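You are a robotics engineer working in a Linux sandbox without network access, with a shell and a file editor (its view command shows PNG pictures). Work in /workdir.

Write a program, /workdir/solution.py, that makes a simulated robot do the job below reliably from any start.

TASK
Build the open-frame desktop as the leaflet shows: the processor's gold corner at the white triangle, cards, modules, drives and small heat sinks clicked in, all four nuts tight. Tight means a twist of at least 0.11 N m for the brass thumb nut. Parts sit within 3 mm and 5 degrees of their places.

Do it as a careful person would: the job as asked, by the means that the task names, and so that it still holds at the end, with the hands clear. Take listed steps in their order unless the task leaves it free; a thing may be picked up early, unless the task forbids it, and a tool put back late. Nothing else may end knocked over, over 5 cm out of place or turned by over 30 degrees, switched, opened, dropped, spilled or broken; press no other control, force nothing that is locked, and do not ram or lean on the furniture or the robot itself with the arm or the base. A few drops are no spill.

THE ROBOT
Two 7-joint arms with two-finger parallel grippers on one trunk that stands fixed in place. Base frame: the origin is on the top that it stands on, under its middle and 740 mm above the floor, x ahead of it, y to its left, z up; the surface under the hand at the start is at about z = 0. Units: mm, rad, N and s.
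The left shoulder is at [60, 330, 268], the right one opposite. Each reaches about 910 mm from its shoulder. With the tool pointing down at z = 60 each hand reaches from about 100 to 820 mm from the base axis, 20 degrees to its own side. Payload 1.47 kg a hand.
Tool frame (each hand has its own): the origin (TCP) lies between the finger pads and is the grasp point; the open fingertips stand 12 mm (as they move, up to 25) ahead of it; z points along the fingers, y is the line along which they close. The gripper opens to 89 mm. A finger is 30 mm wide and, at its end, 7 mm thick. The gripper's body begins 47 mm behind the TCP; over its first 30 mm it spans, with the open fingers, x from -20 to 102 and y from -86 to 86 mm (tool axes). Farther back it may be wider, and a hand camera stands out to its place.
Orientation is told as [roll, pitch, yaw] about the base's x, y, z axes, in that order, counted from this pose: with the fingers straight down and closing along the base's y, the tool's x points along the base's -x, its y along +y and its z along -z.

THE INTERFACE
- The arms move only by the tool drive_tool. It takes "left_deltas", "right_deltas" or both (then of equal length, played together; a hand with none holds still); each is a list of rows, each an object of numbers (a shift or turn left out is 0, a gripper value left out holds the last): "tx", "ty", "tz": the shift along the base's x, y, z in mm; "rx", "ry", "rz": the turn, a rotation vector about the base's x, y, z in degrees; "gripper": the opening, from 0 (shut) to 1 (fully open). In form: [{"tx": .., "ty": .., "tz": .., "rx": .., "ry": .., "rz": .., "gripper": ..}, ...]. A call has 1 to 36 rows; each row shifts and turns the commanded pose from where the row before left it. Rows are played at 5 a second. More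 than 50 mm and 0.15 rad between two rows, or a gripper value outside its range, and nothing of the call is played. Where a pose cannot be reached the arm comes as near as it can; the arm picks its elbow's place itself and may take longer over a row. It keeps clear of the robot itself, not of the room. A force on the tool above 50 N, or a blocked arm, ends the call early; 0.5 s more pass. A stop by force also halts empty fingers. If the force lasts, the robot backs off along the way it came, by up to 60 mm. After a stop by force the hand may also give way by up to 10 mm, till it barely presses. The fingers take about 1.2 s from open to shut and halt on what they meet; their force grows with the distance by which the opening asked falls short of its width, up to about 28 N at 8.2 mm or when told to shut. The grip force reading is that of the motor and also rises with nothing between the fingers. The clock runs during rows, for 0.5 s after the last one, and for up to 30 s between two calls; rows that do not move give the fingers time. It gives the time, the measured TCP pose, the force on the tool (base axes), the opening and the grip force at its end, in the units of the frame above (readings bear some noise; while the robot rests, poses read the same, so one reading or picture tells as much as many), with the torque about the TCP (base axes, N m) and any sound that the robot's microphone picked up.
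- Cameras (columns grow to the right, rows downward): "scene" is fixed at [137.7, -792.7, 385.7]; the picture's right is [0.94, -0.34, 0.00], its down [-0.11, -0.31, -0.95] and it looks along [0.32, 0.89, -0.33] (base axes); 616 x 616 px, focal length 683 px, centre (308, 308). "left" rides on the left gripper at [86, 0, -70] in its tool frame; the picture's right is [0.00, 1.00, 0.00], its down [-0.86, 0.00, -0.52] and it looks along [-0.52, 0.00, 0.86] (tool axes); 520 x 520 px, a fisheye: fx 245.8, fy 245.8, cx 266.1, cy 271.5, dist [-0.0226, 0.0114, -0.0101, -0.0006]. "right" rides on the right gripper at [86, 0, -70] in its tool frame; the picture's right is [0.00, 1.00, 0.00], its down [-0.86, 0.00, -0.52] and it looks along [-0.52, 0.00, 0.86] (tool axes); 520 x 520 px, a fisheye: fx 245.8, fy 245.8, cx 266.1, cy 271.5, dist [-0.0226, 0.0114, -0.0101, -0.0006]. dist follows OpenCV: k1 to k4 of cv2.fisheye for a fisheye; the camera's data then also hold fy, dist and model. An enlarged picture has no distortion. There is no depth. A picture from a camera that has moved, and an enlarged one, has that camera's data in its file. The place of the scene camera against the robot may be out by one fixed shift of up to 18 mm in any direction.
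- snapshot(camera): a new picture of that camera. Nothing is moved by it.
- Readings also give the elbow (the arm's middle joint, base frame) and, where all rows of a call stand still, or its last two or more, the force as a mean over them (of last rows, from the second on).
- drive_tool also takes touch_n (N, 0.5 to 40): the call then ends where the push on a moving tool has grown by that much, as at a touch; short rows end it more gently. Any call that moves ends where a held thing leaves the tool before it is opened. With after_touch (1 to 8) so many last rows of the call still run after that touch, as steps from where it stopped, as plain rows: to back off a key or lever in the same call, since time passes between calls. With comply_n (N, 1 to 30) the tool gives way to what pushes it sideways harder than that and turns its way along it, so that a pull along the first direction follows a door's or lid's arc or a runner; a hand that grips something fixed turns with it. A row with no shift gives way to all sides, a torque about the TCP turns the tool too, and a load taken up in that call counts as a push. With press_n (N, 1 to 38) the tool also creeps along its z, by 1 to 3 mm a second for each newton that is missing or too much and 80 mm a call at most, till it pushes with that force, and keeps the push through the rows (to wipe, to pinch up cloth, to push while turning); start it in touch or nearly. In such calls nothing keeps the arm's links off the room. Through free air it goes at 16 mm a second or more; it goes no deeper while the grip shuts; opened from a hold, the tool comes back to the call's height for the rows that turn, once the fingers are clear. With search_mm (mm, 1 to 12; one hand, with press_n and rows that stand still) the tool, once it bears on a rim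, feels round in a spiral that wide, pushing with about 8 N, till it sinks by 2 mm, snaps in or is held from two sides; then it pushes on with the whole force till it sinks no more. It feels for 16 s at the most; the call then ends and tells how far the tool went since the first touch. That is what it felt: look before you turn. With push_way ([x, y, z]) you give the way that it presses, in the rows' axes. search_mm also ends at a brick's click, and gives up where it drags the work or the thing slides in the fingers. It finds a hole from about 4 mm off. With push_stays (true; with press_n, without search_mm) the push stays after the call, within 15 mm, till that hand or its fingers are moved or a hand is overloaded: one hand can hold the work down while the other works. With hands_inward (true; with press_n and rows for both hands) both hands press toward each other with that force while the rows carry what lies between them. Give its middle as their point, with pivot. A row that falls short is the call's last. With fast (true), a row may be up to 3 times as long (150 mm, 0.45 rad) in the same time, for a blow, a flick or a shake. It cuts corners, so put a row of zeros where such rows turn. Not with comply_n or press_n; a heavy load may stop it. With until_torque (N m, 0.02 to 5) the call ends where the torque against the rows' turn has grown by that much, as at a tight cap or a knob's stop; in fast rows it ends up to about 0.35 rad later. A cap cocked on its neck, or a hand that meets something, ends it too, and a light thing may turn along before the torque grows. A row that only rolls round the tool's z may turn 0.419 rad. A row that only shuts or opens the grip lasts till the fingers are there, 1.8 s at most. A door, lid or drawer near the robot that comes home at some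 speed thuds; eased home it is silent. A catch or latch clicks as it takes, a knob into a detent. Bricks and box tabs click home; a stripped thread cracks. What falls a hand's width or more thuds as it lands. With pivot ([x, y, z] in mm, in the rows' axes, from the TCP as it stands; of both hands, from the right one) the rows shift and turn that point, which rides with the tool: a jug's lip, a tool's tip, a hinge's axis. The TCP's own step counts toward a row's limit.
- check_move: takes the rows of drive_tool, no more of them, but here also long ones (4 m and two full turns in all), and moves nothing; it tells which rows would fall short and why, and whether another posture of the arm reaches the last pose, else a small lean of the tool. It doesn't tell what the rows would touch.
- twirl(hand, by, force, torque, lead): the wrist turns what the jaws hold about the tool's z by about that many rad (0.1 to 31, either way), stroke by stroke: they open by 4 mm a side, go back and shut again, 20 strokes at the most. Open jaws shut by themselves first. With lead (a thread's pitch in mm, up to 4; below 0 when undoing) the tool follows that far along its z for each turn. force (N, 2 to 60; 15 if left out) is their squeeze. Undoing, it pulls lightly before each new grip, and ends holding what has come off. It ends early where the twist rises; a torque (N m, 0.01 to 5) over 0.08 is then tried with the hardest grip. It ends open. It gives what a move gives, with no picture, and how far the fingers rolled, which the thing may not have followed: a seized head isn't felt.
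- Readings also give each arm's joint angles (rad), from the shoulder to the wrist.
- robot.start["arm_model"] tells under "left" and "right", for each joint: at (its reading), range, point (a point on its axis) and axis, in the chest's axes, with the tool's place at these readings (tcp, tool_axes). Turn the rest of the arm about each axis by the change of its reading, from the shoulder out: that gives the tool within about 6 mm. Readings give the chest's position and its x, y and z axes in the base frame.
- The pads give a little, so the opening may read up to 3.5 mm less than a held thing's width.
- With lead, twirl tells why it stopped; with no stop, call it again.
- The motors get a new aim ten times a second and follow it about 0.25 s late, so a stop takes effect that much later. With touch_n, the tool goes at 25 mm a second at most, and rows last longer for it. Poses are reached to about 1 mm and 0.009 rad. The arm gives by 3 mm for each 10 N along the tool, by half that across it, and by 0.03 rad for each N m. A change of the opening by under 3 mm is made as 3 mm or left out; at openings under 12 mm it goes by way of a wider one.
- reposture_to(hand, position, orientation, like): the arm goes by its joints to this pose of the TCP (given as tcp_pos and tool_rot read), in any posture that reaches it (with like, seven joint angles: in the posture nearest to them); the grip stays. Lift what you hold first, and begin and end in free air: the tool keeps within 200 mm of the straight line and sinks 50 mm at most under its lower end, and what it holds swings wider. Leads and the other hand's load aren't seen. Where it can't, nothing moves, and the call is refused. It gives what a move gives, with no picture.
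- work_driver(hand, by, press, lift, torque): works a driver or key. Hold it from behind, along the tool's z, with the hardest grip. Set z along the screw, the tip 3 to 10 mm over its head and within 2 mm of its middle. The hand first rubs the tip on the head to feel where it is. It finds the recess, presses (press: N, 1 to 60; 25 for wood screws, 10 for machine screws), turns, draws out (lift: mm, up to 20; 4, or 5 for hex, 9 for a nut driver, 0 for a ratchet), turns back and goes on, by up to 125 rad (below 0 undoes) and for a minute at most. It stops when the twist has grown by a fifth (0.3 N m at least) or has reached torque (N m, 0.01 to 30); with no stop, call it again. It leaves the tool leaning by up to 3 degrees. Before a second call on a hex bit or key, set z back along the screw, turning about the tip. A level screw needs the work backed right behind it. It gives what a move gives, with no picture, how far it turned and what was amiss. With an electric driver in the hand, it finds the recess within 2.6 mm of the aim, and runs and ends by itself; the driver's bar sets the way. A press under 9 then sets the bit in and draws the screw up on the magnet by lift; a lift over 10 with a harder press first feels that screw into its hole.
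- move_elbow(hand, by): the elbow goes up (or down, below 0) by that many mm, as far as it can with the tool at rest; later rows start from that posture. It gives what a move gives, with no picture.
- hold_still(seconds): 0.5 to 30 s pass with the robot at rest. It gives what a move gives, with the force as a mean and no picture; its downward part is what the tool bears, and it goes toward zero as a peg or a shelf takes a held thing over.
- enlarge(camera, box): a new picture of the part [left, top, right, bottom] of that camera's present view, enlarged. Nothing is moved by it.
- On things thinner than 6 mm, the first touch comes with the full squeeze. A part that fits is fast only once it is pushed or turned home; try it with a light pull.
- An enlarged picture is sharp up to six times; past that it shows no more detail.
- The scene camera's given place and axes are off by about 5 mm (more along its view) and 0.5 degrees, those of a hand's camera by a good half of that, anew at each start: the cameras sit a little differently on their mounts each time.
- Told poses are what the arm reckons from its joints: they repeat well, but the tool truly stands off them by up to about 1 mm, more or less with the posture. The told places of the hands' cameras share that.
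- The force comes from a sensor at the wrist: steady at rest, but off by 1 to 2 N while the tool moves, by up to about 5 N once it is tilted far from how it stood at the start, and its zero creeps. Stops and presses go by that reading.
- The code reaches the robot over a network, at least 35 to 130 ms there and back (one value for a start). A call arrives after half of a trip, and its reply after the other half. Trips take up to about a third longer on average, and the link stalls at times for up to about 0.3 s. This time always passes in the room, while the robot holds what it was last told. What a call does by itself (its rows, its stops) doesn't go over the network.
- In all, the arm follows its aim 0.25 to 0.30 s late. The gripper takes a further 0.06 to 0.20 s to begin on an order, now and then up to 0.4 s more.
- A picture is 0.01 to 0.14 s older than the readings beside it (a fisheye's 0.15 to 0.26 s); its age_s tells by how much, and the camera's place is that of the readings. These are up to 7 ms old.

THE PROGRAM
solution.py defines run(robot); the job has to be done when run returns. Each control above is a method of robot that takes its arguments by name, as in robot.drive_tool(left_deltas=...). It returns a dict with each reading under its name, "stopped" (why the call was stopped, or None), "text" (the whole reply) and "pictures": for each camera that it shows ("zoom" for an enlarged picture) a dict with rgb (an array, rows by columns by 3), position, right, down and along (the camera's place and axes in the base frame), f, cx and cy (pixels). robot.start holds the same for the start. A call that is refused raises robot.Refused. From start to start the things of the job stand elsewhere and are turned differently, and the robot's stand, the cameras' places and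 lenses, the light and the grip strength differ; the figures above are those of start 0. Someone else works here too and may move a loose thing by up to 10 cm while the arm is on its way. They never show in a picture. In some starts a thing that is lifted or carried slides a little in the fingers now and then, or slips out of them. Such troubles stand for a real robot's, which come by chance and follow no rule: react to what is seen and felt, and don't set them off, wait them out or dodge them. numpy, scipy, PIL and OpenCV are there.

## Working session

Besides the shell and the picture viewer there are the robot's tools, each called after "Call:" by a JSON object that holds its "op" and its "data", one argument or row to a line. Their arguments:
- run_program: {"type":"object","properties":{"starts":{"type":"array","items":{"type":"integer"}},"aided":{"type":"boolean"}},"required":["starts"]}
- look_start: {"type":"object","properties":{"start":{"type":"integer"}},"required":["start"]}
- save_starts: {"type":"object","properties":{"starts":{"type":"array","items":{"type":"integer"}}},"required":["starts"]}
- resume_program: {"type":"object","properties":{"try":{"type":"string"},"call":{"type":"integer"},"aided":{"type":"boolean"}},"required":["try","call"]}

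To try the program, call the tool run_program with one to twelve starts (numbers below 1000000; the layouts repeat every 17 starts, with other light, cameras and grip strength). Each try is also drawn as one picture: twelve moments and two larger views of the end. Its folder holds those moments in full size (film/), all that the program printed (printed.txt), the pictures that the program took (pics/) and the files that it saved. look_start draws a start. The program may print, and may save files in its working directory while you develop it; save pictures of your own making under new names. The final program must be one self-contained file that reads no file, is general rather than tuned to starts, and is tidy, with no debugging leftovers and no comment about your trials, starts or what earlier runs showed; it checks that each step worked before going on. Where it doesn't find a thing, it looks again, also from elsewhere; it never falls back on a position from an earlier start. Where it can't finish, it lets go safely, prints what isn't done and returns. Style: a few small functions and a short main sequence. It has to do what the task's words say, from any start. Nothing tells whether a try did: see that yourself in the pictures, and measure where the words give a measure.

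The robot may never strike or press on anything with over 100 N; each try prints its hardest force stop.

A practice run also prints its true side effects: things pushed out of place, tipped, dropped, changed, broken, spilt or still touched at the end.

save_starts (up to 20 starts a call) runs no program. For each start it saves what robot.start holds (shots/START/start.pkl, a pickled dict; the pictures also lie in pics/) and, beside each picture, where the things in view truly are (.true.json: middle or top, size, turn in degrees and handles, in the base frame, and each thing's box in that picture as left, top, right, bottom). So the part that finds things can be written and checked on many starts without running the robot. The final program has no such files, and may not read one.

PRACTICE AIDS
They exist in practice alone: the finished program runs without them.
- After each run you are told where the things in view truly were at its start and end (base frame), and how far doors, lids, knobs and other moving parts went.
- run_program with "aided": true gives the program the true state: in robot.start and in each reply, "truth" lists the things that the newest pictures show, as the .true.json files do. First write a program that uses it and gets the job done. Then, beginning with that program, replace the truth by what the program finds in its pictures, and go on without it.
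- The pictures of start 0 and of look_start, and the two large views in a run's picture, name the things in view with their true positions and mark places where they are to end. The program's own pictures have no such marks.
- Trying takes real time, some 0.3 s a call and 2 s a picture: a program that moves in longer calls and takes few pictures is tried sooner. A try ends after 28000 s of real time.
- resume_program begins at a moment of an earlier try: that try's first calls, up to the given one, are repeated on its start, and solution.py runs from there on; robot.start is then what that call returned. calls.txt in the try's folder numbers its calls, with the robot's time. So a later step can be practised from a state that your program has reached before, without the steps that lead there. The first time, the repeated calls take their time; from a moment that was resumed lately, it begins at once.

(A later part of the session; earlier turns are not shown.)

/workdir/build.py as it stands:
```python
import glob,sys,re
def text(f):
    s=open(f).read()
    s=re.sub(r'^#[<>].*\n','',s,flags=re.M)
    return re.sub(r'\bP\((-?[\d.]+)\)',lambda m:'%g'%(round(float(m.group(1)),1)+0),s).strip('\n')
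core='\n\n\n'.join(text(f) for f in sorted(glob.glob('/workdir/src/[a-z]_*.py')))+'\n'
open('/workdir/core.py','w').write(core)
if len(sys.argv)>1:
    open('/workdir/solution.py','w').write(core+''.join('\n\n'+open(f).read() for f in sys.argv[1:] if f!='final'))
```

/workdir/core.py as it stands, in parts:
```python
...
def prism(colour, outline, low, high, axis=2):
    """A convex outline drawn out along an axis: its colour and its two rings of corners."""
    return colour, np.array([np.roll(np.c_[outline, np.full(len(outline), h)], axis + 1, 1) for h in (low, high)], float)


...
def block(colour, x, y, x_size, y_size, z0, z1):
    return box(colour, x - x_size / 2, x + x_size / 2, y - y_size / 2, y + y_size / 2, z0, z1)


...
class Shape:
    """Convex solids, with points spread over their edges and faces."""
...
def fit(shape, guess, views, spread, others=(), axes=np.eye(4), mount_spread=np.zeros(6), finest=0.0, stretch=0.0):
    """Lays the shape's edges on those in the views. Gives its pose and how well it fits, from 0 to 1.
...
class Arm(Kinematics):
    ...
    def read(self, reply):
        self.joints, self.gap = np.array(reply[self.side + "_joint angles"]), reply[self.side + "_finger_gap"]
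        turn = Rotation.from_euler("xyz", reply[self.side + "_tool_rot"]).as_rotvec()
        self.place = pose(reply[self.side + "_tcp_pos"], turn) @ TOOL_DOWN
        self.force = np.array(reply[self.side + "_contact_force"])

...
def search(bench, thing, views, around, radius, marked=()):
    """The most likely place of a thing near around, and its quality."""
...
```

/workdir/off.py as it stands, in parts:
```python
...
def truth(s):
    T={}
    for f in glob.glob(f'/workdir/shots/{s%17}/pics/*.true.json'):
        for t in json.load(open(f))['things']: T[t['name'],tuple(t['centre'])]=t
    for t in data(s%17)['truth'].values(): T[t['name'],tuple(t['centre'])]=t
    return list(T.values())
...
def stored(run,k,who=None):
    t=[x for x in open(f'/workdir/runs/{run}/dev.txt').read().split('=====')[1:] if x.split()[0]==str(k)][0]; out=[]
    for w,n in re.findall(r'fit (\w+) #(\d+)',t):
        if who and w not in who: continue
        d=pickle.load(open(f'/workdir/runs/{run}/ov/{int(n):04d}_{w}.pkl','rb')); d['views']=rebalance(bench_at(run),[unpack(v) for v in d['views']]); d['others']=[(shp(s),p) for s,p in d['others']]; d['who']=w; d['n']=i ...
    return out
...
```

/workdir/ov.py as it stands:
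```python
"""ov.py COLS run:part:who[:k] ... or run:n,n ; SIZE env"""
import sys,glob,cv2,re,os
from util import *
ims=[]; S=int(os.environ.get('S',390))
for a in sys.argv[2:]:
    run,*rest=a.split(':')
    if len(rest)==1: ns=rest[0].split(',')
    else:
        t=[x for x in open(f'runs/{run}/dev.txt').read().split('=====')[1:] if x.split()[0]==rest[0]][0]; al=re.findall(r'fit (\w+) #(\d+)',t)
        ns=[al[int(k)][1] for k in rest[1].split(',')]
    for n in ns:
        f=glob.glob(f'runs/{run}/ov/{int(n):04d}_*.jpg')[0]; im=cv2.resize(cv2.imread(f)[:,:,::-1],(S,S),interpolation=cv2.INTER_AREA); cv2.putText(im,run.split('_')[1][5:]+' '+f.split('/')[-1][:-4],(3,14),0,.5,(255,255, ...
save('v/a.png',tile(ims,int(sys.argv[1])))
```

```bash
cd /workdir; grep -h -m1 'search processor r22' runs/023*/dev.txt runs/018*/dev.txt| cut -c1-110; for d in runs/023*; do grep -A12 -m1 'choose processor' $d/dev.txt | grep -m2 'gripper: 0.0\|touch_n: 5' | cut -c1-160; done; sed -n '/^PROCESSOR/,/^[A-Z#]/p;/^BOARD/p;/^SOCKET/p' src/f_models.py; python3 lg.py 023 0
```

```text
search processor r22 q0.47 at [441.9, -81.0, 18.5] up [0.0, 0.0, 1.0] err [0.9, -2.0, -1.5] (0.5s)
search processor r22 q0.35 at [449.7, -175.8, 19.3] up [0.0, 0.0, 1.0] err [0.7, -0.8, -0.7] (0.7s)
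search processor r22 q0.56 at [447.1, -237.6, 19.5] up [0.01, 0.0, 1.0] err [-0.9, 0.4, -0.5] (4.4s)
search processor r22 q0.52 at [417.5, -181.9, 18.3] up [0.0, 0.0, 1.0] err [0.5, 1.1, -1.7] (1.8s)
search processor r22 q0.54 at [448.0, -81.2, 18.6] up [0.0, 0.0, 1.0] err [1.0, -0.2, -1.4] (2.2s)
search processor r22 q0.42 at [449.0, -164.7, 19.9] up [0.0, 0.0, 1.0] err [1.0, -0.7, -0.1] (1.2s)
search processor r22 q0.58 at [364.5, -184.2, 18.8] up [0.01, 0.0, 1.0] err [-0.5, 0.8, -1.2] (2.6s)
search processor r22 q0.55 at [505.9, -55.4, 18.5] up [0.0, 0.0, 1.0] err [0.9, 1.6, -1.5] (4.1s)
search processor r22 q0.37 at [429.4, -145.5, 18.9] up [0.0, 0.0, 1.0] err [-0.6, -0.5, -1.1] (1.5s)
search processor r22 q0.51 at [426.4, -242.2, 17.9] up [0.01, 0.0, 1.0] err [0.4, 0.8, -2.1] (2.0s)
search processor r22 q0.57 at [462.6, -115.9, 19.9] up [0.01, 0.0, 1.0] err [0.6, 0.1, -0.1] (1.1s)
search processor r22 q0.53 at [446.3, -186.5, 19.7] up [0.01, 0.01, 1.0] err [1.3, 1.5, -0.3] (0.2s)
search processor r22 q0.50 at [448.4, -175.4, 17.9] up [0.01, 0.01, 1.0] err [-0.6, -0.4, -2.1] (0.3s)
search processor r22 q0.59 at [445.9, -80.3, 18.9] up [0.02, 0.01, 1.0] err [-1.1, 0.7, -1.1] (0.2s)
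search processor r22 q0.51 at [425.4, -242.8, 19.0] up [0.0, 0.0, 1.0] err [-0.6, 0.2, -1.0] (0.3s)
search processor r22 q0.46 at [436.3, -163.1, 19.0] up [-0.01, 0.01, 1.0] err [-0.7, -0.1, -1.0] (0.3s)
search processor r22 q0.38 at [450.7, -178.8, 18.5] up [-0.01, 0.0, 1.0] err [-0.3, -0.8, -1.5] (0.3s)
  101 t199 drive r 12x{ty: 0.1, tz: -46.2} {touch_n: 5} -> [441.2, -80.0, 41.7] F [0.0, 0.1, -0.1] g 38.4 
  102 t200 drive r 1x{gripper: 0.0} {} -> [441.6, -79.8, 43.3] F [-0.4, -0.3, 3.5] g 34.4 
  161 t279 drive r 12x{tx: 0.12, ty: 0.21, tz: -46.2} {touch_n: 5} -> [449.5, -176.0, 42.8] F [-0.1, 0.2, 0.3] g 38.4 
  162 t281 drive r 1x{gripper: 0.0} {} -> [450.3, -175.6, 44.6] F [0.1, -0.1, 3.1] g 30.8 
  102 t194 drive r 12x{tx: 0.05, ty: -0.1, tz: -46.2} {touch_n: 5} -> [447.0, -238.0, 42.9] F [-0.1, 0.1, 0.4] g 38.3 
  103 t195 drive r 1x{gripper: 0.0} {} -> [447.5, -237.8, 44.3] F [-0.3, 0.0, 3.1] g 30.8 
  105 t196 drive l 12x{tx: 0.16, ty: 0.07, tz: -46.2} {touch_n: 5} -> [416.8, -183.3, 42.0] F [-0.3, 0.0, 0.3] g 39.3 
  106 t198 drive l 1x{gripper: 0.0} {} -> [417.1, -183.5, 43.5] F [0.0, -0.3, 3.1] g 30.8 
  103 t200 drive l 12x{ty: 0.2, tz: -46.2} {touch_n: 5} -> [447.2, -79.9, 42.1] F [0.2, -0.4, -0.1] g 39.1 
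  104 t201 drive l 1x{gripper: 0.0} {} -> [447.4, -80.5, 44.3] F [-0.1, 0.3, 3.0] g 30.9 
  103 t198 drive l 12x{tx: 0.23, ty: 0.11, tz: -46.2} {touch_n: 5} -> [448.9, -163.6, 43.2] F [0.0, -0.4, -0.5] g 38.3 
  104 t200 drive l 1x{gripper: 0.0} {} -> [449.2, -163.4, 44.5] F [0.7, -0.5, 1.7] g 30.8 
  101 t192 drive r 12x{tx: 0.12, ty: -0.29, tz: -46.2} {touch_n: 5} -> [363.7, -183.7, 42.3] F [-0.3, -0.3, 0.4] g 38.4 
  102 t193 drive r 1x{gripper: 0.0} {} -> [364.8, -183.6, 44.3] F [-0.6, -0.9, 4.3] g 30.8 
  102 t197 drive r 12x{tx: 0.09, ty: -0.17, tz: -46.2} {touch_n: 5} -> [505.3, -55.5, 42.0] F [0.2, -0.2, 0.7] g 38.7 
  103 t198 drive r 1x{gripper: 0.0} {} -> [505.3, -55.7, 42.0] F [0.0, -0.5, 0.5] g 33.3 
  101 t200 drive r 12x{tx: 0.11, ty: 0.08, tz: -46.2} {touch_n: 5} -> [429.2, -144.7, 42.0] F [0.0, 0.0, -0.2] g 38.5 
  102 t201 drive r 1x{gripper: 0.0} {} -> [430.2, -144.3, 44.5] F [-0.2, -1.1, 4.9] g 30.7 
  99 t186 drive r 12x{tx: 0.07, ty: -0.15, tz: -46.2} {touch_n: 5} -> [425.4, -243.0, 41.4] F [-0.1, 0.0, 0.3] g 38.4 
  100 t187 drive r 1x{gripper: 0.0} {} -> [425.3, -242.9, 41.6] F [-0.2, 0.1, 1.2] g 37.6 
  104 t206 drive l 12x{tx: -0.19, ty: -0.11, tz: -46.2} {touch_n: 5} -> [462.8, -115.0, 43.1] F [-0.1, 0.0, 0.2] g 38.4 
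  105 t207 drive l 1x{gripper: 0.0} {} -> [463.1, -115.5, 44.4] F [0.5, -0.3, 2.7] g 30.8 
BOARD = 20
SOCKET = np.array([-3, 25])
PROCESSOR = [block("green", 0, 0, P(37.5), P(37.5), 0, P(1.6)), block("grey", 0, 0, P(31.2), P(31.2), 1.6, 4.9),
             prism("gold", [(P(-14.4), P(-14.4)), (0, P(-14.4)), (P(-14.4), 0)], 4.9, 5)]
#>
## 023_start51
## 023_start52
0 process @88 S22q.47e3 R[30.6] T.52:1.6 h.32:1.3 h.32:0.3 f.27:0.7 h.29:0.6 f.24:0.3 z7.0 z2.1 ~ z2.8 z2.7 % z2.1 z2.3 % z2.2 {slipped out} S600q.43e2 S22q.52e2 R[30.6] T.42:1.3 {fingers missed} S600q.28e2 S22q.60e2 L[30.6] T.43:0.3 {fingers missed} S600q.18e2 S22q.58e2 L[30.6] T.49:0.3 {fingers missed} S600q.24e34 S22q.60e2 R[30.6] T.50:0.7 {fingers missed} S600q.19e32 S22q.58e2 R[30.6] T.42:0.8 {fingers missed} S600q.17e25 S22q.54e2 L[30.6] T.45:0.8 {fingers missed} S600q.21e36 S22q.64e2 L[30.6] T.49:0.8 {fingers missed} S600q.22e38 S22q.57e2 R[30.6] T.49:0.5 {fingers missed} {RESULT False}
## 023_start53
0 process @148 S22q.35e1 R[30.6] T.53:0.3 h.39:0.8 !168 t289 reptool; the commanded pose is now the measured one'} {slipped out} S600q.51e3 S22q.60e3 R[30.6] T.41:1.6 {fingers missed} S600q.33e3 S22q.66e3 L[30.6] T.50:0.4 {fingers missed} S600q.25e24 S22q.56e3 R[30.6] T.39:2.3 {fingers missed} S600q.32e20 S22q.63e3 L[30.6] T.49:0.6 {fingers missed} S600q.29e21 S22q.59e3 R[30.6] T.39:1.9 {fingers missed} S600q.20e28 S22q.59e3 L[30.6] T.49:0.9 {fingers missed} S600q.29e23 S22q.62e3 R[30.6] T.40:1.9 !643 t1150 drld thing left the tool; the commanded pose is no'} {fingers missed} S600q.26e23 S22q.60e2 L[30.6,37.5,30.6] T.50:0.1 {fingers missed} {RESULT False}
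## 023_start54
0 process @88 S22q.56e1 R[30.6] T.52:0.9 h.35:0.4 h.32:0.9 f.30:0.6 h.34:0.4 f.24:0.6 z6.6 z0.2 s.44:0.6
## 023_start55
0 process @90 S22q.52e2 L[30.6] T.55:1.1 h.34:1.4 h.31:0.9 f.26:1.1 h.32:0.4 f.21:0.2 z7.7 z1.0 s.40:0.1
## 023_start56
0 process @88 S22q.54e2 L[30.6] T.34:1.8 h.41:1.2 h.35:0.7 f.24:1.7 h.36:0.3 f.20:0.3 z6.7 z1.2 z0.9 s.39:0.7
## 023_start57
0 process @88 S22q.42e1 L[30.6] T.59:1.7 h.35:1.0 h.34:0.4 f.29:1.6 h.37:0.3 f.26:0.1 z6.6 z0.6 z0.4 s.45:0.7
## 023_start58
0 process @88 S22q.58e2 R[30.6] T.57:0.6 h.40:1.7 h.33:0.7 f.32:0.9 h.36:0.1 f.26:0.4 z6.8 z0.6 s.45:1.0
## 023_start59
0 process @89 S22q.55e2 R[30.6] T.59:0.3 h.07:0.8 h.13:1.1 f.41:0.6 h.19:7.0 z12.6 {has moved in fingers} h.15:1.2 h.08:1.7 T.54:10.1 {is no longer where it was} S600q.57e2 S22q.63e2 R[30.6] T.56:0.7 h.50:2.0 h.37:1.6 f.24:1.5 h.34:0.2 f.18:0.3 z6.4 z0.1 s.41:1.3
## 023_start60
0 process @88 S22q.37e1 R[30.6] T.51:0.8 h.34:0.9 h.28:0.7 f.26:0.4 h.28:0.4 f.21:0.2 z7.1 z1.2 z1.3 s.38:0.1
## 023_start61
0 process @86 S22q.51e2 R[30.6] T.52:1.4 {fingers missed} S22q.50e2 L[30.6] T.57:0.6 h.48:2.4 h.50:0.4 f.40:1.4 h.50:0.3 f.40:0.2 z6.8 z2.5 ~ z1.0 z0.9 s.56:7.1 {is not home} S600q.60e5 S22q.60e4 L[30.6] T.43:1.1 {fingers missed} S600q.36e3 S22q.57e4 R[30.6] T.51:3.1 {fingers missed} S600q.23e3 S22q.44e1 L[30.6,37.5,30.6] T.53:0.7 h.38:3.7 {slipped out} !356 t674 reptool; the commanded pose is now the measured one'} S600q.70e2 S22q.58e1 R[37.5,30.6] T.50:0.2 h.13:1.6 h.07:0.3 T.48:1.5 h.35:1.6 h.52:0.7 f.39:0.6 h.52:0.5 f.39:0.1 z7.6 z1.5 z1.6 s.47:0.6
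## 023_start62
0 process @89 S22q.57e1 L[30.6] T.56:0.9 h.38:0.8 h.29:0.6 f.31:1.3 h.30:0.6 f.26:0.3 z7.2 z1.0 z0.7 s.43:0.6
```

```bash
cd /workdir; cat src/f_models.py | cut -c1-220
```

```text
# ---------------------------------------------------------------- the things of the job
# The frame's x points to the drive bays and its y to the ports. A part's origin is the middle of what goes into its seat.

#<FRAME
BOARD = 20
SOCKET = np.array([-3, 25])
STUDS = list(itertools.product((-25, 25), repeat=2))
# Colour, middle, size and height above the board.
SLOTS = {"memory 1": ("black", -66, 25, 7, 138.5, 7), "memory 2": ("black", 60, 25, 7, 138.5, 7),
         "graphics": ("blue", -118, 35, 7.1, 89.6, 10), "network": ("white", -162, 35, 7.1, 39.6, 10),
         "power": ("white", 56, -88, 15.6, 56.6, 10), "flash": ("black", -78, -88, 6.8, 25.5, 6.5),
         "coin": ("black", -142, -88, 8.7, 25.5, 10), "chipset": ("grey", -4, -88, 27.8, 27.8, 2.5),
         "regulator": ("grey", -3, 80, 49.8, 9.8, 2.3)}
BAYS = {"orange": (131, -30), "teal": (131, 15), "purple": (131, 60)}
FRAME = ([box("white", -175, 175, -130, 130, 0, 10), block("green", -48, 0, 244, 244, BOARD - 1.6, BOARD),
          block("black", *SOCKET, 43, 43, BOARD, BOARD + 3.8), block("gold", *SOCKET, 32.1, 32.1, BOARD, BOARD + 4),
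          box("black", 92, 170, -46, 76, 10, 12), box("steel", -168, -104, 103, 111, BOARD, BOARD + 11.5)]
         + [block(colour, x, y, x_size, y_size, BOARD, BOARD + top) for colour, x, y, x_size, y_size, top in SLOTS.values()]
         + [block("black", x, y, 76.5, 16, 12, 38.4) for x, y in BAYS.values()]
         + [box("steel", x0, x1, 104, 124, BOARD, BOARD + top) for x0, x1, top in
            ((-78, -61, 28), (-56, -40, 16), (-34, -4, 12), (2, 20, 30), (27, 42, 16))]
         + [block("black", x, y, size, size, BOARD, BOARD + 0.5) for x, y, size in
            ((-134, 60, 8), (-134, 30, 10), (-110, -85, 14), (-42, -65, 8), (-42, -105, 10))])
FRAME_BODY = bounds(FRAME) + Boxes.of([(x, x, y, y, BOARD, 78, 2.5) for x, y in SOCKET + STUDS]
                                      + [(-110, -90, -60, 95, BOARD, BOARD + 8), (-40, 40, -60, -30, BOARD, BOARD + 8)])
#>
#<LEAFLET
LEAFLET = [prism("white", [(0, 0), (262, 150), (0, 150)], -212, 212, 1)]
LEAFLET_BODY = Boxes.of([(0, 80, -215, 215, -40, 302, 6)]).at(pose(turn=np.arctan2(150, 262) * Y))
#>
#<PARTS_RACK
DRIVE_HOLDERS = {"orange": (132, 40, 8), "teal": (132, 85, 8), "purple": (132, -5, 8)}
MEMORY_HOLDERS = {"memory 2": (44, 0, 8), "memory 1": (0, 0, 8)}
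PARTS_RACK = ([box("grey", -58, 179, -29, 109, 0, 8), block("grey", 0, 0, 22, 22, 8, 18), block("grey", 55, 70, 15.6, 56.6, 8, 18),
               block("grey", 10, 75, 13, 23, 8, 28), block("grey", -35, 74, 8.7, 25.5, 8, 18)]
              + [block("grey", x, y, 76.5, 16, 8, 30) for x, y, _ in DRIVE_HOLDERS.values()])
#>
#<CARD_RACK
CARD_RACK = ([box("grey", -119, 68, -83.5, 83.5, 0, 8), block("grey", -54.4, -10, 7, 89.6, 8, 17.5),
              block("grey", -101.4, -11.4, 7, 39.6, 8, 17.5), block("grey", -101, 53, 12, 11, 8, 18),
              block("grey", -101.4, -38, 8, 8, 8, 45)] + [block("grey", x, -63, 3, 8, 8, 45) for x in (-57, -37)]
             + [block("grey", x, 0, 7, 138.5, 8, 14) for x in (0, 44)]
             + [block("grey", x, y, 13, 8, 8, 35) for x in (0, 44) for y in (-62, 62)])
#>
#<PROCESSOR
PROCESSOR = [block("green", 0, 0, P(37.5), P(37.5), 0, P(1.6)), block("grey", 0, 0, P(31.2), P(31.2), 1.6, 4.9),
             prism("gold", [(P(-14.4), P(-14.4)), (0, P(-14.4)), (P(-14.4), 0)], 4.9, 5)]
#>
#<CHIPSET_SINK
CHIPSET_SINK = ([block("black", 0, 0, 34, 34, 0, 2), block("brass", 0, 0, 34, 34, 2, 13.9)]
                + [block("gold", x, y, 3, 3, 13.9, 14) for x, y in itertools.product(np.linspace(-15.5, 15.5, 7), repeat=2)])
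#>
#<REGULATOR_SINK
REGULATOR_SINK = ([block("black", 0, 0, 56, 16, 0, P(5.3))]
                  + [block("black", x, y, 3, 3, 5, 22) for x in np.linspace(-26.5, 26.5, 11) for y in (-6.5, 0, 6.5)])
#>
#<COOLER
PINS = [*itertools.product(np.linspace(-28.5, 28.5, 13), np.linspace(-17.5, 17.5, 8)),
        *itertools.product(np.linspace(-17.5, 17.5, 8), (-28.5, -23, 23, 28.5))]
COOLER = ([block("grey", 0, 0, 60, 60, 0, 5), block("steel", 0, 0, 60, 38, 5, 25.9), block("steel", 0, 0, 38, 60, 5, 25.9)]
          + [block("white", x, y, 2.9, 2.9, 25.9, 26) for x, y in PINS] + [rod("black", x, y, 2.3, 5, 5.1) for x, y in STUDS])
#>
#<FAN
FAN = ([block("dark", 0, 0, 60, 60, 0, 15), rod("steel", 0, 0, 28.5, 15, 15.05), rod("white", 0, 0, 12.3, 15, 15.1)]
       + [rod("black", x, y, 2.3, 15, 15.1) for x, y in STUDS])
#>
#<NUT
NUT = [rod("ochre", 0, 0, P(4.5), 0, 3), rod("ochre", 0, 0, P(8.6), P(3), 11), rod("any", 0, 0, P(2.1), 11, 11.1)]
#>
#<MEMORY
MEMORY = [block("black", 0, 0, 1.4, 133, 0, 8), block("red", 0, 0, P(6.5), P(132), 8, P(36))]
#>
#<POWER
POWER = ([block("white", 0, 0, P(10), P(51), 0, P(12)), block("yellow", 0, 0, 1.6, P(51.8), 12, P(41.8))]
         + [block("dark", 0, y * 17, P(12.6), P(10.5), P(28.3), P(39.5)) for y in (-1, 0, 1)]
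         + [rod("any", y * 17, P(20), P(3.8), -6.5, 6.5, 0) for y in (-1, 0, 1)])
#>
#<FLASH
FLASH = [block("black", 0, 0, 1.4, 20, 0, 8), block("blue", 0, 0, P(6.2), P(22.8), 8, P(44))]
#>
#<COIN
COIN = [rod("grey", 0, 10, 10, -1.6, 1.6, 0)]
#>
#<NETWORK
BRACKET = [box("steel", -2.7, 15.2, 82, 83, 10, 72), box("steel", -2.7, 15.2, 83, 92.5, 71.5, 72)]
NETWORK = BRACKET + [block("gold", 0, 0, 1.7, 32, 1.2, 5.4), block("green", 0, 0, 1.6, 33.8, 0, 10),
                     box("green", -0.8, 0.8, -30, 82, 10, 62), box("black", 0.8, 9.8, 0, 24, 24, 48),
                     box("grey", 0.8, 14, 60.5, 82, 18, 34), box("grey", 0.8, 14, 60.5, 82, 40, 56)]
GRAPHICS = BRACKET + [block("gold", 0, 0, 1.7, 82, 1.2, 5.4), block("black", 0, 0, 1.6, 83.8, 0, 10),
                      box("black", -0.8, 0.8, -66, 82, 10, 62), box("dark", 0.8, 14.6, -62, 70, 12.3, 59.7),
                      box("grey", 0.8, 8, -62, 70, 59.7, 60), rod("steel", 2, 36, 22.3, 14.6, 14.7, 0),
                      rod("dark", 2, 36, 9.8, 14.6, 14.8, 0)]
#>
#<DRIVE
DRIVE_CAP = [(89.5, 34.3), (104.5, 34.3), (106, 32.9), (106, -32.9), (104.5, -34.3), (89.5, -34.3)]


def drive(colour):
    return [block("dark", 0, 0, 70, 9.6, 0, 91), block("white", 0, 0, 59, 9.8, 31, 67), block(colour, 0, 0, 59, 9.8, 67, 82),
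            prism(colour, DRIVE_CAP, -5.8, 5.8, 1)]
#>
```

```bash
cd /workdir; python3 lg.py 023_start54 0 -v | sed -n 5,30p; python3 lg.py 023_start61 0 -v | grep -v '^STATE\|^follow\|truth' | cut -c1-170 | head -75
```

```text
choose processor right [(30.6,[0.0,0.0,27.0],[0.0,0.0,-1.0],1.5)] (1.3s)
  96 t185 drive r 1x{gripper: 0.43} {} -> [393.8,-345.7,155.9] F [-0.1,0.1,0.3] g 38.3 
  fit take #100 q0.52 d [-0.55,-0.68,0.02] [0.2,0.1,0.0] f1476 err [-1.4,-0.3,-0.4]
  101 t191 drive r 2x{tx: -0.45,ty: -1.01,tz: -19.97,rx: 0.18,ry: 0.05,rz: -0.02} {} -> [446.9,-238.4,88.1] F [-0.2,-0.1,0.0] g 38.3 
  102 t194 drive r 12x{tx: 0.05,ty: -0.1,tz: -46.2} {touch_n: 5} -> [447.0,-238.0,42.9] F [-0.1,0.1,0.4] g 38.3 
  103 t195 drive r 1x{gripper: 0.0} {} -> [447.5,-237.8,44.3] F [-0.3,0.0,3.1] g 30.8 
  104 t196 drive r 5x{tx: 0.97,ty: 0.44,tz: 23.89,rx: -0.16,rz: -0.03} {touch_n: np.float64(7.743901578180468)} -> [448.0,-238.1,66.8] F [-0.3,0.2,-0.2] g 30.8 
  105 t198 drive r 3x{tz: 38.0} {} -> [448.1,-238.0,105.2] F [-0.3,0.3,-0.2] g 30.8 
  fit check_hold #107 q0.35 d [-0.22,-0.27,-0.12] [0.3,0.1,-0.1] f870 err [-0.2,0.1,0.6]
choose processor right [(31.8,[0.0,0.0,26.0],[0.01,0.0,-1.0],0.0)] (0.0s)
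  fit check_hold #111 q0.32 d [-0.06,-0.5,0.72] [0.3,0.4,-0.1] f875 err [0.1,0.2,0.6]
  fit check_frame #113 q0.30 d [-0.47,-0.09,0.29] [0.2,0.1,0.0] f497 err 
  114 t211 drive r 7x{tx: -0.2,ty: -0.55,tz: -31.0,rx: -0.13,ry: 0.5,rz: -0.15} {touch_n: 4} -> [405.4,87.5,64.9] F [-0.3,0.3,0.2] g 30.8 
  fit check_hold #116 q0.34 d [-0.08,0.28,0.26] [0.1,0.2,0.1] f883 err [-0.1,0.0,0.1]
  fit check_frame #118 q0.24 d [0.18,-0.51,0.19] [0.1,-0.1,0.0] f464 err 
  119 t216 drive r 3x{tx: 0.29,ty: -0.25,tz: -4.51,rx: 0.04,ry: 0.09,rz: 0.06} {touch_n: 4} -> [405.3,87.5,59.8] F [-0.1,0.1,-0.1] g 30.8 
HEIGHT feel [0.4,0.1,6.6]
  120 t218 drive r 7x{tz: -14.62} {touch_n: 4} -> [405.7,88.2,53.4] F [-0.9,-0.2,0.6] g 30.8 {'stopped': ' touch'}
HEIGHT feel [-0.3,0.6,0.2]
  121 t218 drive r 1x{tz: -2.0} {} -> [405.7,88.2,53.4] F [-1.9,-1.9,4.3] g 30.8 
  122 t219 drive r 1x{tx: -0.1,ty: -0.17,tz: -1.32} {} -> [405.7,88.2,53.4] F [-2.2,-0.9,6.1] g 30.8 
  123 t220 drive r 1x{tx: -0.13,ty: -0.07,tz: -0.6} {} -> [405.9,88.3,53.4] F [-3.4,-2.9,8.3] g 30.8 
  124 t221 drive r 1x{tx: 0.43,ty: 0.34,tz: 3.92,rx: 0.12,ry: -0.17} {} -> [405.9,88.2,53.4] F [-0.5,-0.1,0.9] g 30.8 
HEIGHT set_ [-0.3,0.8,0.2]
  125 t222 drive r 1x{gripper: 0.44} {} -> [405.9,88.2,53.3] F [-0.1,0.2,0.0] g 38.9 
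  126 t223 drive r 4x{tx: 0.45,ty: 0.23,tz: 64.9,rx: -0.12,ry: 0.17,rz: -0.06} {} -> [406.1,88.4,118.2] F [-0.2,0.2,0.0] g 38.9 
## 023_start61
 0 processor
search processor r22 q0.51 at [426.4,-242.2,17.9] up [0.01,0.0,1.0] err [0.4,0.8,-2.1] (2.0s)
choose processor right [(30.6,[0.0,0.0,27.0],[0.0,0.0,-1.0],1.5)] (0.7s)
  94 t179 drive r 1x{gripper: 0.43} {} -> [391.2,-318.9,179.9] F [0.8,0.6,0.9] g 38.4 
  fit take #97 q0.52 d [-0.63,-1.23,0.02] [0.2,0.1,0.0] f1478 err [-0.2,-0.5,-2.0]
  98 t183 drive r 2x{tx: -0.51,ty: -1.64,tz: -19.98,rx: 0.22,ry: 0.06,rz: -0.04} {} -> [425.3,-243.0,86.6] F [0.4,0.0,0.2] g 38.4 
  99 t186 drive r 12x{tx: 0.07,ty: -0.15,tz: -46.2} {touch_n: 5} -> [425.4,-243.0,41.4] F [-0.1,0.0,0.3] g 38.4 
  100 t187 drive r 1x{gripper: 0.0} {} -> [425.3,-242.9,41.6] F [-0.2,0.1,1.2] g 37.6 
  101 t188 drive r 1x{gripper: 0.47} {} -> [425.3,-243.0,41.5] F [-0.1,-0.1,0.6] g 41.2 
  102 t190 drive r 4x{tx: -0.6,ty: 0.7,tz: 65.69,rx: -0.09,ry: -0.05,rz: 0.04} {} -> [424.2,-242.3,107.2] F [0.5,-0.2,0.1] g 41.2 
take TROUBLE the fingers missed the processor
SAY processor: the fingers missed the processor
search processor r22 q0.50 at [425.7,-242.8,17.9] up [0.0,0.01,1.0] err [-0.3,0.2,-2.1] (2.8s)
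choose processor left [(30.6,[0.0,0.0,27.0],[0.0,0.0,-1.0],1.6)] (0.3s)
  110 t201 drive l 1x{gripper: 0.43} {} -> [307.5,330.1,621.3] F [-0.6,-0.1,-0.3] g 38.9 
  fit take #114 q0.57 d [0.44,-0.37,0.01] [-0.1,0.1,-0.2] f1478 err [0.2,0.9,-2.1]
  115 t208 drive l 2x{tx: 0.69,ty: -0.32,tz: -19.99,rx: -0.1,ry: 0.11,rz: -0.19} {} -> [425.4,-242.6,87.2] F [0.0,0.1,0.2] g 38.9 
  116 t212 drive l 12x{tx: 0.18,ty: -0.26,tz: -46.2} {touch_n: 5} -> [425.6,-242.8,41.4] F [-0.1,-0.1,0.1] g 38.9 
  117 t213 drive l 1x{gripper: 0.0} {} -> [426.0,-243.3,43.3] F [0.3,-0.1,2.5] g 34.4 
  118 t214 drive l 5x{tx: -0.1,ty: -0.28,tz: 24.56,rx: -0.28,ry: -0.22,rz: -0.18} {touch_n: np.float64(6.943901578180468)} -> [425.8,-243.2,66.3] F [0.2,0.2,-0.5] g 34.4 
  119 t216 drive l 3x{tz: 38.0} {} -> [425.5,-242.8,104.0] F [-0.1,0.1,-0.6] g 34.4 
  fit check_hold #121 q0.48 d [-0.59,-1.68,1.66] [-3.4,0.5,0.8] f951 err [0.5,0.1,-3.1]
choose processor left [(35.4,[-3.0,-1.0,28.0],[0.06,0.01,-1.0],0.0)] (0.1s)
  fit check_hold #125 q0.50 d [-0.18,0.24,-0.29] [-0.2,0.3,-0.1] f970 err [-0.6,0.9,-2.7]
  fit check_frame #127 q0.40 d [-1.21,0.6,0.43] [-0.1,0.1,-0.2] f553 err 
  128 t228 drive l 7x{tx: -0.91,ty: 0.34,tz: -31.89,rx: 0.21,ry: -0.07,rz: -0.23} {touch_n: 4} -> [293.9,116.5,63.5] F [-0.4,0.2,0.1] g 34.4 
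  fit check_hold #130 q0.50 d [-0.1,-0.12,-0.22] [0.0,0.1,-0.1] f971 err [0.2,1.2,-1.7]
  fit check_frame #132 q0.40 d [0.21,-0.02,0.12] [0.0,0.1,0.0] f445 err 
  133 t232 drive l 3x{tx: 0.1,ty: -0.16,tz: -5.09,rx: 0.11,ry: 0.03,rz: -0.05} {touch_n: 4} -> [294.4,116.1,58.8] F [-0.1,0.1,-0.5] g 34.4 
HEIGHT feel [0.5,-0.3,6.8]
  134 t234 drive l 7x{tz: -14.8} {touch_n: 4} -> [294.5,115.4,54.5] F [-0.3,0.0,0.3] g 34.4 {'stopped': ' touch'}
HEIGHT feel [0.6,-1.0,2.5]
  135 t247 drive l 5x{} {press_n: 10,push_way: [0,0,-1],search_mm: 2.5} -> [289.4,123.1,53.0] F [-3.2,-7.5,8.3] g 34.4 {'the left tool went since the first touch': [-5.4,
     TEXT left joints allow a turn about the tool's z of: [2.443,-4.712] | the left tool went since the first touch: [-5.4,7.3,-1.6]
HEIGHT feel [-4.3,6.1,1.0]
  136 t248 drive l 4x{tz: -9.05} {touch_n: 4} -> [290.0,123.5,52.8] F [0.1,0.0,0.1] g 34.4 {'stopped': ' touch'}
HEIGHT feel [-3.7,6.5,0.9]
  137 t249 drive l 1x{tz: -2.0} {} -> [290.2,123.2,52.8] F [-1.3,0.9,5.1] g 34.4 
  138 t250 drive l 1x{tx: -0.28,ty: 0.3,tz: -0.8} {} -> [290.3,123.2,52.8] F [-1.3,0.2,6.9] g 34.4 
  139 t251 drive l 1x{tx: 0.58,ty: -0.6,tz: 2.8,rx: 0.11,rz: 0.06} {} -> [290.2,123.4,52.8] F [-0.1,0.3,0.5] g 34.4 
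HEIGHT set_ [-3.5,6.5,0.9]
  140 t252 drive l 1x{gripper: 0.48} {} -> [290.3,123.2,52.7] F [0.1,0.1,-0.3] g 42.4 
  141 t253 drive l 4x{tx: -5.45,ty: 0.03,tz: 64.67,rx: -0.11} {} -> [284.3,123.4,117.7] F [-0.4,-0.2,-0.2] g 42.4 
  fit is_seated #143 q0.56 d [-3.2,6.25,0.92] [-0.8,-1.1,2.1] f1469 err [-0.2,0.8,-2.6]
SAY processor: the processor is not home
  147 t263 drive l 1x{gripper: 1.0} {} -> [189.7,390.7,310.6] F [0.5,0.2,0.1] g 88.8 
  176 t296 drive r 1x{gripper: 1.0} {} -> [152.6,-204.9,309.8] F [0.2,0.9,0.4] g 88.8 
search processor r600 q0.60 at [293.9,123.3,26.4] up [0.0,0.0,1.0] err [-0.1,0.3,-4.6] (49.7s)
search processor r22 q0.60 at [293.2,124.3,27.2] up [0.0,0.0,1.0] err [-0.8,1.3,-3.8] (47.0s)
choose processor left [(30.6,[0.0,0.0,27.0],[0.0,0.0,-1.0],1.7)] (0.2s)
  206 t375 drive l 1x{gripper: 0.43} {} -> [319.2,37.0,185.2] F [0.6,0.4,0.1] g 38.4 
  fit take #209 q0.43 d [-0.89,-0.44,0.52] [-0.3,1.1,0.2] f1478 err [-1.7,0.8,-3.3]
  210 t379 drive l 2x{tx: 0.49,ty: -0.14,tz: -19.5,rx: -0.3,ry: 1.14,rz: 0.19} {} -> [293.6,124.2,96.7] F [0.3,0.1,-0.3] g 38.4 
  211 t382 drive l 12x{tx: -0.88,ty: -0.39,tz: -46.19} {touch_n: 5} -> [293.0,123.6,51.4] F [0.2,0.2,-0.2] g 38.4 
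  212 t384 drive l 1x{gripper: 0.0} {} -> [293.0,123.6,51.5] F [0.0,0.2,0.1] g 37.6 
  213 t384 drive l 1x{gripper: 0.47} {} -> [293.1,123.9,52.0] F [0.1,0.8,0.8] g 41.2 
  214 t386 drive l 4x{tx: 1.44,ty: 0.33,tz: 66.42,rx: 0.09,ry: -0.11,rz: -0.25} {} -> [293.8,124.8,117.8] F [0.4,0.0,-0.3] g 41.5 
take TROUBLE the fingers missed the processor
SAY processor: the fingers missed the processor
  216 t390 drive l 1x{gripper: 1.0} {} -> [190.0,390.2,311.0] F [0.8,0.2,-0.4] g 88.8 
search processor r600 q0.36 at [293.9,124.0,27.8] up [0.0,0.01,1.0] err [-0.1,0.0,-3.2] (62.1s)
search processor r22 q0.57 at [292.8,124.0,27.1] up [0.0,-0.01,1.0] err [-1.2,0.0,-3.9] (38.3s)
choose processor right [(30.6,[0.0,0.0,27.0],[0.0,0.0,-1.0],2.4)] (0.6s)
  273 t503 drive r 1x{gripper: 0.43} {} -> [306.7,-330.0,621.1] F [1.7,-0.7,0.5] g 38.4 
  fit take #277 q0.51 d [2.76,-0.35,1.39] [0.5,-0.7,0.3] f1476 err [1.6,-0.4,-2.5]
  278 t511 drive r 2x{tx: 1.92,ty: -1.15,tz: -18.61,rx: 0.52,ry: -0.67,rz: 0.33} {} -> [294.9,124.0,98.3] F [0.0,0.2,0.0] g 38.4 
  279 t514 drive r 12x{tx: 0.47,tz: -46.2} {touch_n: 5} -> [294.7,123.4,52.0] F [-0.2,0.1,0.4] g 38.4 
  280 t515 drive r 1x{gripper: 0.0} {} -> [294.6,123.5,52.1] F [-0.3,-0.4,0.5] g 37.6 
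  281 t516 drive r 1x{gripper: 0.47} {} -> [294.7,123.9,52.5] F [0.4,1.2,1.0] g 41.2 
  282 t518 drive r 4x{tx: -1.08,ty: 0.13,tz: 66.17,rx: 0.1,ry: 0.19,rz: -0.26} {} -> [293.6,123.7,117.8] F [0.1,0.1,-0.4] g 41.5 
take TROUBLE the fingers missed the processor
SAY processor: the fingers missed the processor
  314 t559 drive r 1x{gripper: 1.0} {} -> [152.2,-204.9,309.9] F [0.1,0.8,0.3] g 88.8 
search processor r600 q0.23 at [293.9,124.1,27.9] up [-0.01,0.02,1.0] err [-0.1,0.1,-3.1] (42.6s)
```

```bash
cd /workdir; ls runs/023_start52/ov | head -12; S=380 python3 ov.py 3 023_start52:0:2,3,6 023_start53:0:2,3 023_start61:0:7
```

```text
0099_take.jpg
0099_take.pkl
0106_check_hold.jpg
0106_check_hold.pkl
0110_check_hold.jpg
0110_check_hold.pkl
0112_check_frame.jpg
0112_check_frame.pkl
0115_check_hold.jpg
0115_check_hold.pkl
0117_check_frame.jpg
0117_check_frame.pkl
```

View /workdir/v/a.png

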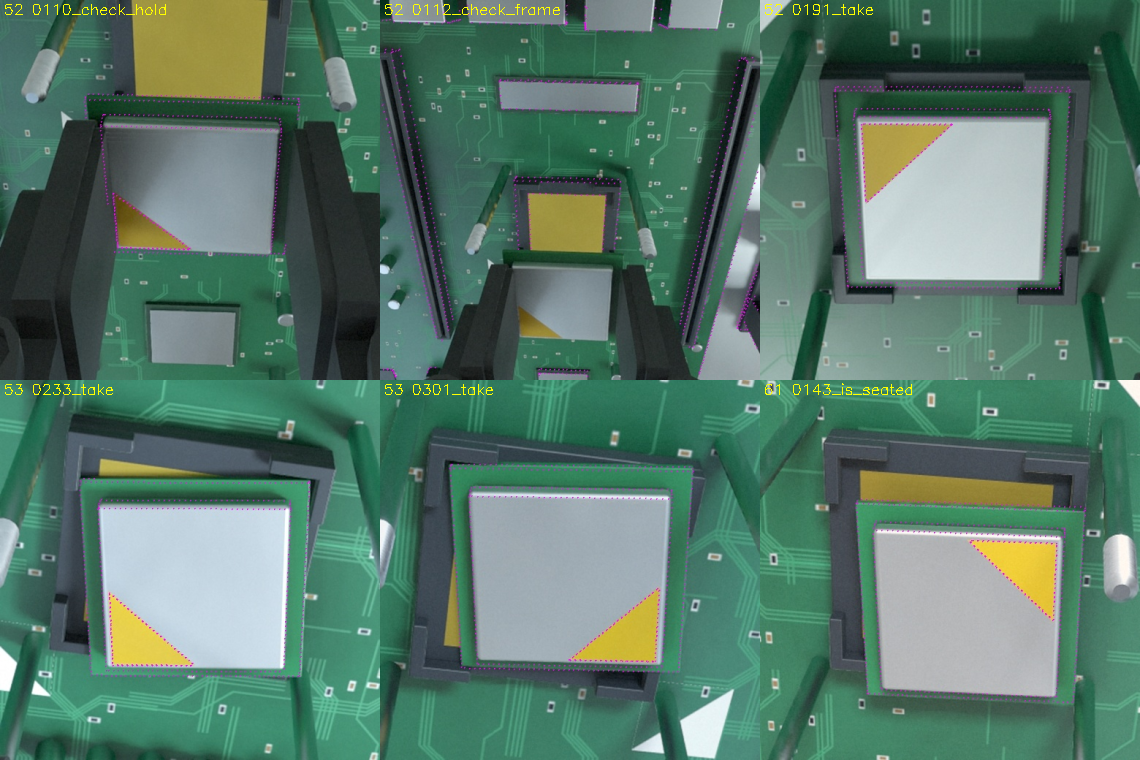

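```bash
cd /workdir; cat > t17.py <<'E'
import re,glob,collections,numpy as np
D=collections.defaultdict(list); R=collections.defaultdict(list)
for f in sorted(glob.glob('runs/023*/dev.txt')+glob.glob('runs/018*/dev.txt')):
    seen=set()
    for t in open(f).read().split('=====')[1:]:
        m=re.search(r'search (.*?) r22 q(\S+) .* err (\[.*?\])',t)
        if m:
            e=eval(m.group(3))
            if np.linalg.norm(e)<8: D[m.group(1)].append(e); R[f].append(e)
for k,v in D.items(): v=np.array(v); print(k,len(v),v.mean(0).round(1),v.std(0).round(1))
for k,v in R.items(): v=np.array(v); print(k,len(v),v.mean(0).round(1),v.std(0).round(1))
E
python3 t17.py; grep -h 'search parts rack r22\|search card rack r22\|^calibrate' runs/023*/dev.txt | cut -c1-90 | head -48
```

```text
processor 17 [ 0.1  0.1 -1.1] [0.8 0.9 0.6]
chipset heat sink 16 [0.1 0.3 0. ] [0.7 0.8 0.1]
regulator heat sink 16 [-0.1  0.3 -0.2] [1.1 1.1 0.3]
processor cooler 16 [ 0.1 -0.1  0.1] [0.7 0.6 0.3]
cooler fan 16 [-0.1 -0.2 -1. ] [0.7 0.8 0.5]
thumb nut 1 [ 0.5  0.7 -0.3] [0. 0. 0.]
memory stick 31 [-0.   0.1 -0.4] [0.5 0.6 0.5]
power module 15 [-0.  -0.  -0.5] [0.7 0.8 0.7]
flash module 15 [ 0.1  0.1 -0.8] [0.6 1.  0.7]
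coin cell 13 [ 0.3 -0.2 -0.5] [0.7 0.6 0.8]
network card 15 [ 2.8  0.4 -0.4] [3.1 2.3 0.9]
graphics card 15 [ 2.   0.1 -0.6] [3.3 2.8 0.9]
orange disk drive 14 [ 0.2  0.1 -0.7] [0.9 0.9 0.7]
teal disk drive 14 [ 0.4 -0.2 -1. ] [0.8 1.1 0.6]
purple disk drive 14 [ 0.2  0.2 -1.1] [0.6 1.  0.6]
runs/018_start34/dev.txt 16 [ 1.   0.  -0.4] [1.5 0.8 0.6]
runs/018_start36/dev.txt 15 [ 0.  -1.  -1.2] [1.4 1.3 0.9]
runs/018_start39/dev.txt 15 [-0.1  0.1 -0.7] [2.4 1.2 0.4]
runs/018_start44/dev.txt 11 [ 0.5  0.2 -0.6] [2.2 0.6 0.4]
runs/018_start46/dev.txt 6 [-0.2  0.3 -0.3] [0.5 0.3 0.5]
runs/018_start47/dev.txt 1 [-0.3 -0.8 -1.5] [0. 0. 0.]
runs/023_start52/dev.txt 15 [ 0.1 -1.3 -0.7] [1.2 1.2 0.5]
runs/023_start53/dev.txt 15 [ 0.8 -0.2  0.2] [1.5 1.  0.7]
runs/023_start54/dev.txt 15 [ 0.3  0.1 -0.3] [1.9 1.1 0.4]
runs/023_start55/dev.txt 15 [ 0.5  0.7 -1.3] [1.2 1.5 0.8]
runs/023_start56/dev.txt 15 [ 0.8  0.1 -0.7] [1.3 0.4 0.6]
runs/023_start57/dev.txt 15 [ 0.6  0.3 -0.1] [1.7 0.7 0.7]
runs/023_start58/dev.txt 15 [-0.4  0.  -0.5] [1.2 1.3 0.5]
runs/023_start59/dev.txt 14 [ 0.6  1.6 -0.6] [1.2 1.4 0.4]
runs/023_start60/dev.txt 15 [-0.2  0.3 -1. ] [1.7 1.  0.5]
runs/023_start61/dev.txt 15 [ 1.1 -0.1 -1. ] [1.1 0.6 0.6]
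runs/023_start62/dev.txt 15 [0.4 0.2 0.1] [1.2 1.3 0.4]
calibrate left q0.32 [0.8, 1.6, -1.3, -2.6, -0.6, 0.0] (32.1s)
calibrate right q0.46 [1.3, -2.3, -0.7, -0.7, -2.0, -1.0] (32.4s)
calibrate left q0.51 [2.0, 0.7, -7.5, -0.6, -3.2, 1.3] (28.8s)
calibrate right q0.51 [1.8, -2.1, -0.5, 2.9, -2.2, -1.4] (26.8s)
search parts rack r22 q0.55 at [484.5, -138.5, 13.7] up [0.0, 0.0, 1.0] err  (20.4s)
search card rack r22 q0.54 at [345.1, 534.2, 21.8] up [0.01, 0.0, 1.0] err  (18.8s)
calibrate left q0.52 [-3.4, -0.1, 6.4, 0.1, -1.4, -0.7] (26.9s)
calibrate right q0.49 [1.0, -4.7, -3.4, 5.4, -2.2, -0.7] (25.1s)
search parts rack r22 q0.03 at [466.9, 161.7, 14.8] up [0.0, 0.0, 1.0] err  (21.5s)
search parts rack r22 q0.06 at [545.4, 182.2, 14.9] up [0.0, 0.0, 1.0] err  (25.8s)
search parts rack r22 q0.51 at [496.2, -230.9, 14.1] up [0.0, 0.0, 1.0] err  (22.7s)
search card rack r22 q0.42 at [228.1, 441.8, 22.1] up [0.01, 0.0, 1.0] err  (22.5s)
calibrate left q0.50 [0.7, -1.0, 1.3, -1.1, 1.9, 0.4] (28.8s)
calibrate right q0.51 [-1.4, 0.3, 4.3, 0.4, 4.5, 1.8] (26.0s)
search parts rack r22 q0.49 at [498.1, -289.9, 14.3] up [0.0, 0.0, 1.0] err  (20.6s)
search card rack r22 q0.33 at [345.4, 383.9, 22.3] up [0.0, 0.0, 1.0] err  (16.3s)
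calibrate left q0.47 [1.9, 4.4, -3.4, -1.3, -0.2, 0.0] (28.4s)
calibrate right q0.52 [2.2, 1.8, 2.4, -1.3, 1.0, 0.5] (31.3s)
search parts rack r22 q0.50 at [453.5, -245.1, 13.2] up [0.0, 0.0, 1.0] err  (17.6s)
search card rack r22 q0.44 at [337.8, 410.3, 21.9] up [0.0, 0.0, 1.0] err  (12.7s)
calibrate left q0.48 [-1.3, -0.1, -0.6, 0.1, -2.4, -0.5] (26.7s)
calibrate right q0.46 [-3.1, -1.9, 2.2, -0.4, 1.0, 0.1] (27.3s)
search parts rack r22 q0.53 at [490.8, -139.2, 13.8] up [0.0, 0.0, 1.0] err  (12.8s)
search card rack r22 q0.31 at [454.6, 560.2, 21.5] up [0.0, 0.0, 1.0] err  (18.1s)
calibrate left q0.54 [1.4, 0.6, 1.1, 2.6, -0.1, -0.1] (29.2s)
calibrate right q0.49 [0.1, 0.7, 4.1, -2.1, 0.6, -0.3] (24.8s)
search parts rack r22 q0.49 at [482.1, -229.4, 14.3] up [0.0, 0.0, 1.0] err  (15.6s)
search card rack r22 q0.38 at [345.0, 434.9, 22.6] up [0.0, 0.0, 1.0] err  (19.5s)
calibrate left q0.54 [-1.1, -1.4, 4.8, -2.2, -4.8, -1.5] (27.2s)
calibrate right q0.53 [2.8, -1.2, 3.3, 1.2, 0.6, -0.3] (29.3s)
search parts rack r22 q0.55 at [413.3, -239.2, 14.1] up [0.0, 0.0, 1.0] err  (6.7s)
search card rack r22 q0.27 at [295.5, 339.2, 21.8] up [0.0, 0.0, 1.0] err  (6.4s)
calibrate left q0.51 [1.0, -2.7, -0.8, 1.1, 0.7, 0.8] (27.9s)
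calibrate right q0.58 [-1.6, 1.5, -2.4, 2.5, 1.4, 1.0] (31.7s)
search parts rack r22 q0.54 at [532.3, -121.8, 13.4] up [0.0, 0.0, 1.0] err  (9.0s)
search card rack r22 q0.37 at [251.0, 542.1, 22.0] up [0.0, 0.0, 1.0] err  (9.1s)
calibrate left q0.49 [0.0, -0.1, -2.1, -2.5, 4.1, 1.2] (27.5s)
calibrate right q0.42 [-0.9, -0.4, 1.0, 1.6, -2.6, -0.9] (28.3s)
search parts rack r22 q0.48 at [469.8, -206.1, 14.0] up [0.0, 0.0, 1.0] err  (18.4s)
search card rack r22 q0.27 at [386.2, 428.4, 21.7] up [0.0, 0.0, 1.0] err  (10.6s)
calibrate left q0.55 [0.7, 0.4, -3.2, 5.3, 4.2, 1.3] (28.0s)
calibrate right q0.50 [1.4, 0.8, -0.2, 2.5, 2.1, 0.8] (24.2s)
search parts rack r22 q0.52 at [470.1, -301.4, 13.0] up [0.0, 0.0, 1.0] err  (22.1s)
search card rack r22 q0.33 at [413.2, 377.3, 21.6] up [0.0, 0.0, 1.0] err  (20.8s)
calibrate left q0.53 [-0.7, -0.7, 3.2, -2.0, 0.7, 0.0] (28.8s)
calibrate right q0.46 [1.3, -2.1, 2.1, 0.9, 1.1, 0.6] (27.0s)
search parts rack r22 q0.53 at [477.9, -186.3, 14.9] up [0.0, 0.0, 1.0] err  (19.9s)
search card rack r22 q0.34 at [260.0, 498.3, 22.6] up [0.0, 0.0, 1.0] err  (20.2s)
```

```bash
cd /workdir; export OMP_NUM_THREADS=1 OPENBLAS_NUM_THREADS=1; python3 build.py; cat > t18.py <<'E'
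from off import *
print([t for t in truth(0) if t['name']=='processor'][0])
runs=[r.split('/')[-1] for r in sorted(glob.glob('runs/023*')+glob.glob('runs/018*')) if os.path.exists(r+'/state_1.pkl')]
D=[stored(r,0,['take'])[0] for r in runs]
def model(a,b,h1,h2,g): return Shape([block("green", 0, 0, a, a, 0, h1), block("grey", 0, 0, b, b, h1, h2), prism("gold", [(-g,-g), (0,-g), (-g, 0)], h2, h2+.1)])
for m in [(37.5,31.2,1.6,4.9,14.4),(37.5,31,1.6,4.5,14.4),(37.5,31,1.2,4.5,14.4),(37.2,30.9,1.6,4.9,14.3),(37.5,31,1.2,4.0,14.3),(37,31,1.6,4.9,14.3),(37.5,30.6,1.6,4.9,14.2)]:
    S=model(*m); out=[]
    for d in D:
        p=d['out'][0]
        for k in range(3): p,q=fit(S,p,d['views'],np.array([1,1,2,.003,.003,.02]),d['others'])
        out.append((p[2,3]-18,q))
    out=np.array(out); print(m,out.mean(0).round(3),out.std(0).round(2))
E
python3 t18.py
```

```text
{'name': 'processor', 'centre': [445.0, -188.0, 20.0], 'size': [38.0, 38.0, 5.0], 'yaw': -96.0, 'tilt': 0, 'foot_top_z': [18.0, 23.0]}
(37.5, 31.2, 1.6, 4.9, 14.4) [-2.083  0.522] [0.84 0.05]
(37.5, 31, 1.6, 4.5, 14.4) [-1.782  0.528] [0.84 0.06]
(37.5, 31, 1.2, 4.5, 14.4) [-1.369  0.534] [0.84 0.06]
(37.2, 30.9, 1.6, 4.9, 14.3) [-0.807  0.535] [0.82 0.05]
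(37.5, 31, 1.2, 4.0, 14.3) [-1.332  0.505] [0.84 0.05]
(37, 31, 1.6, 4.9, 14.3) [-0.151  0.501] [0.86 0.05]
(37.5, 30.6, 1.6, 4.9, 14.2) [-1.033  0.502] [0.86 0.07]
```

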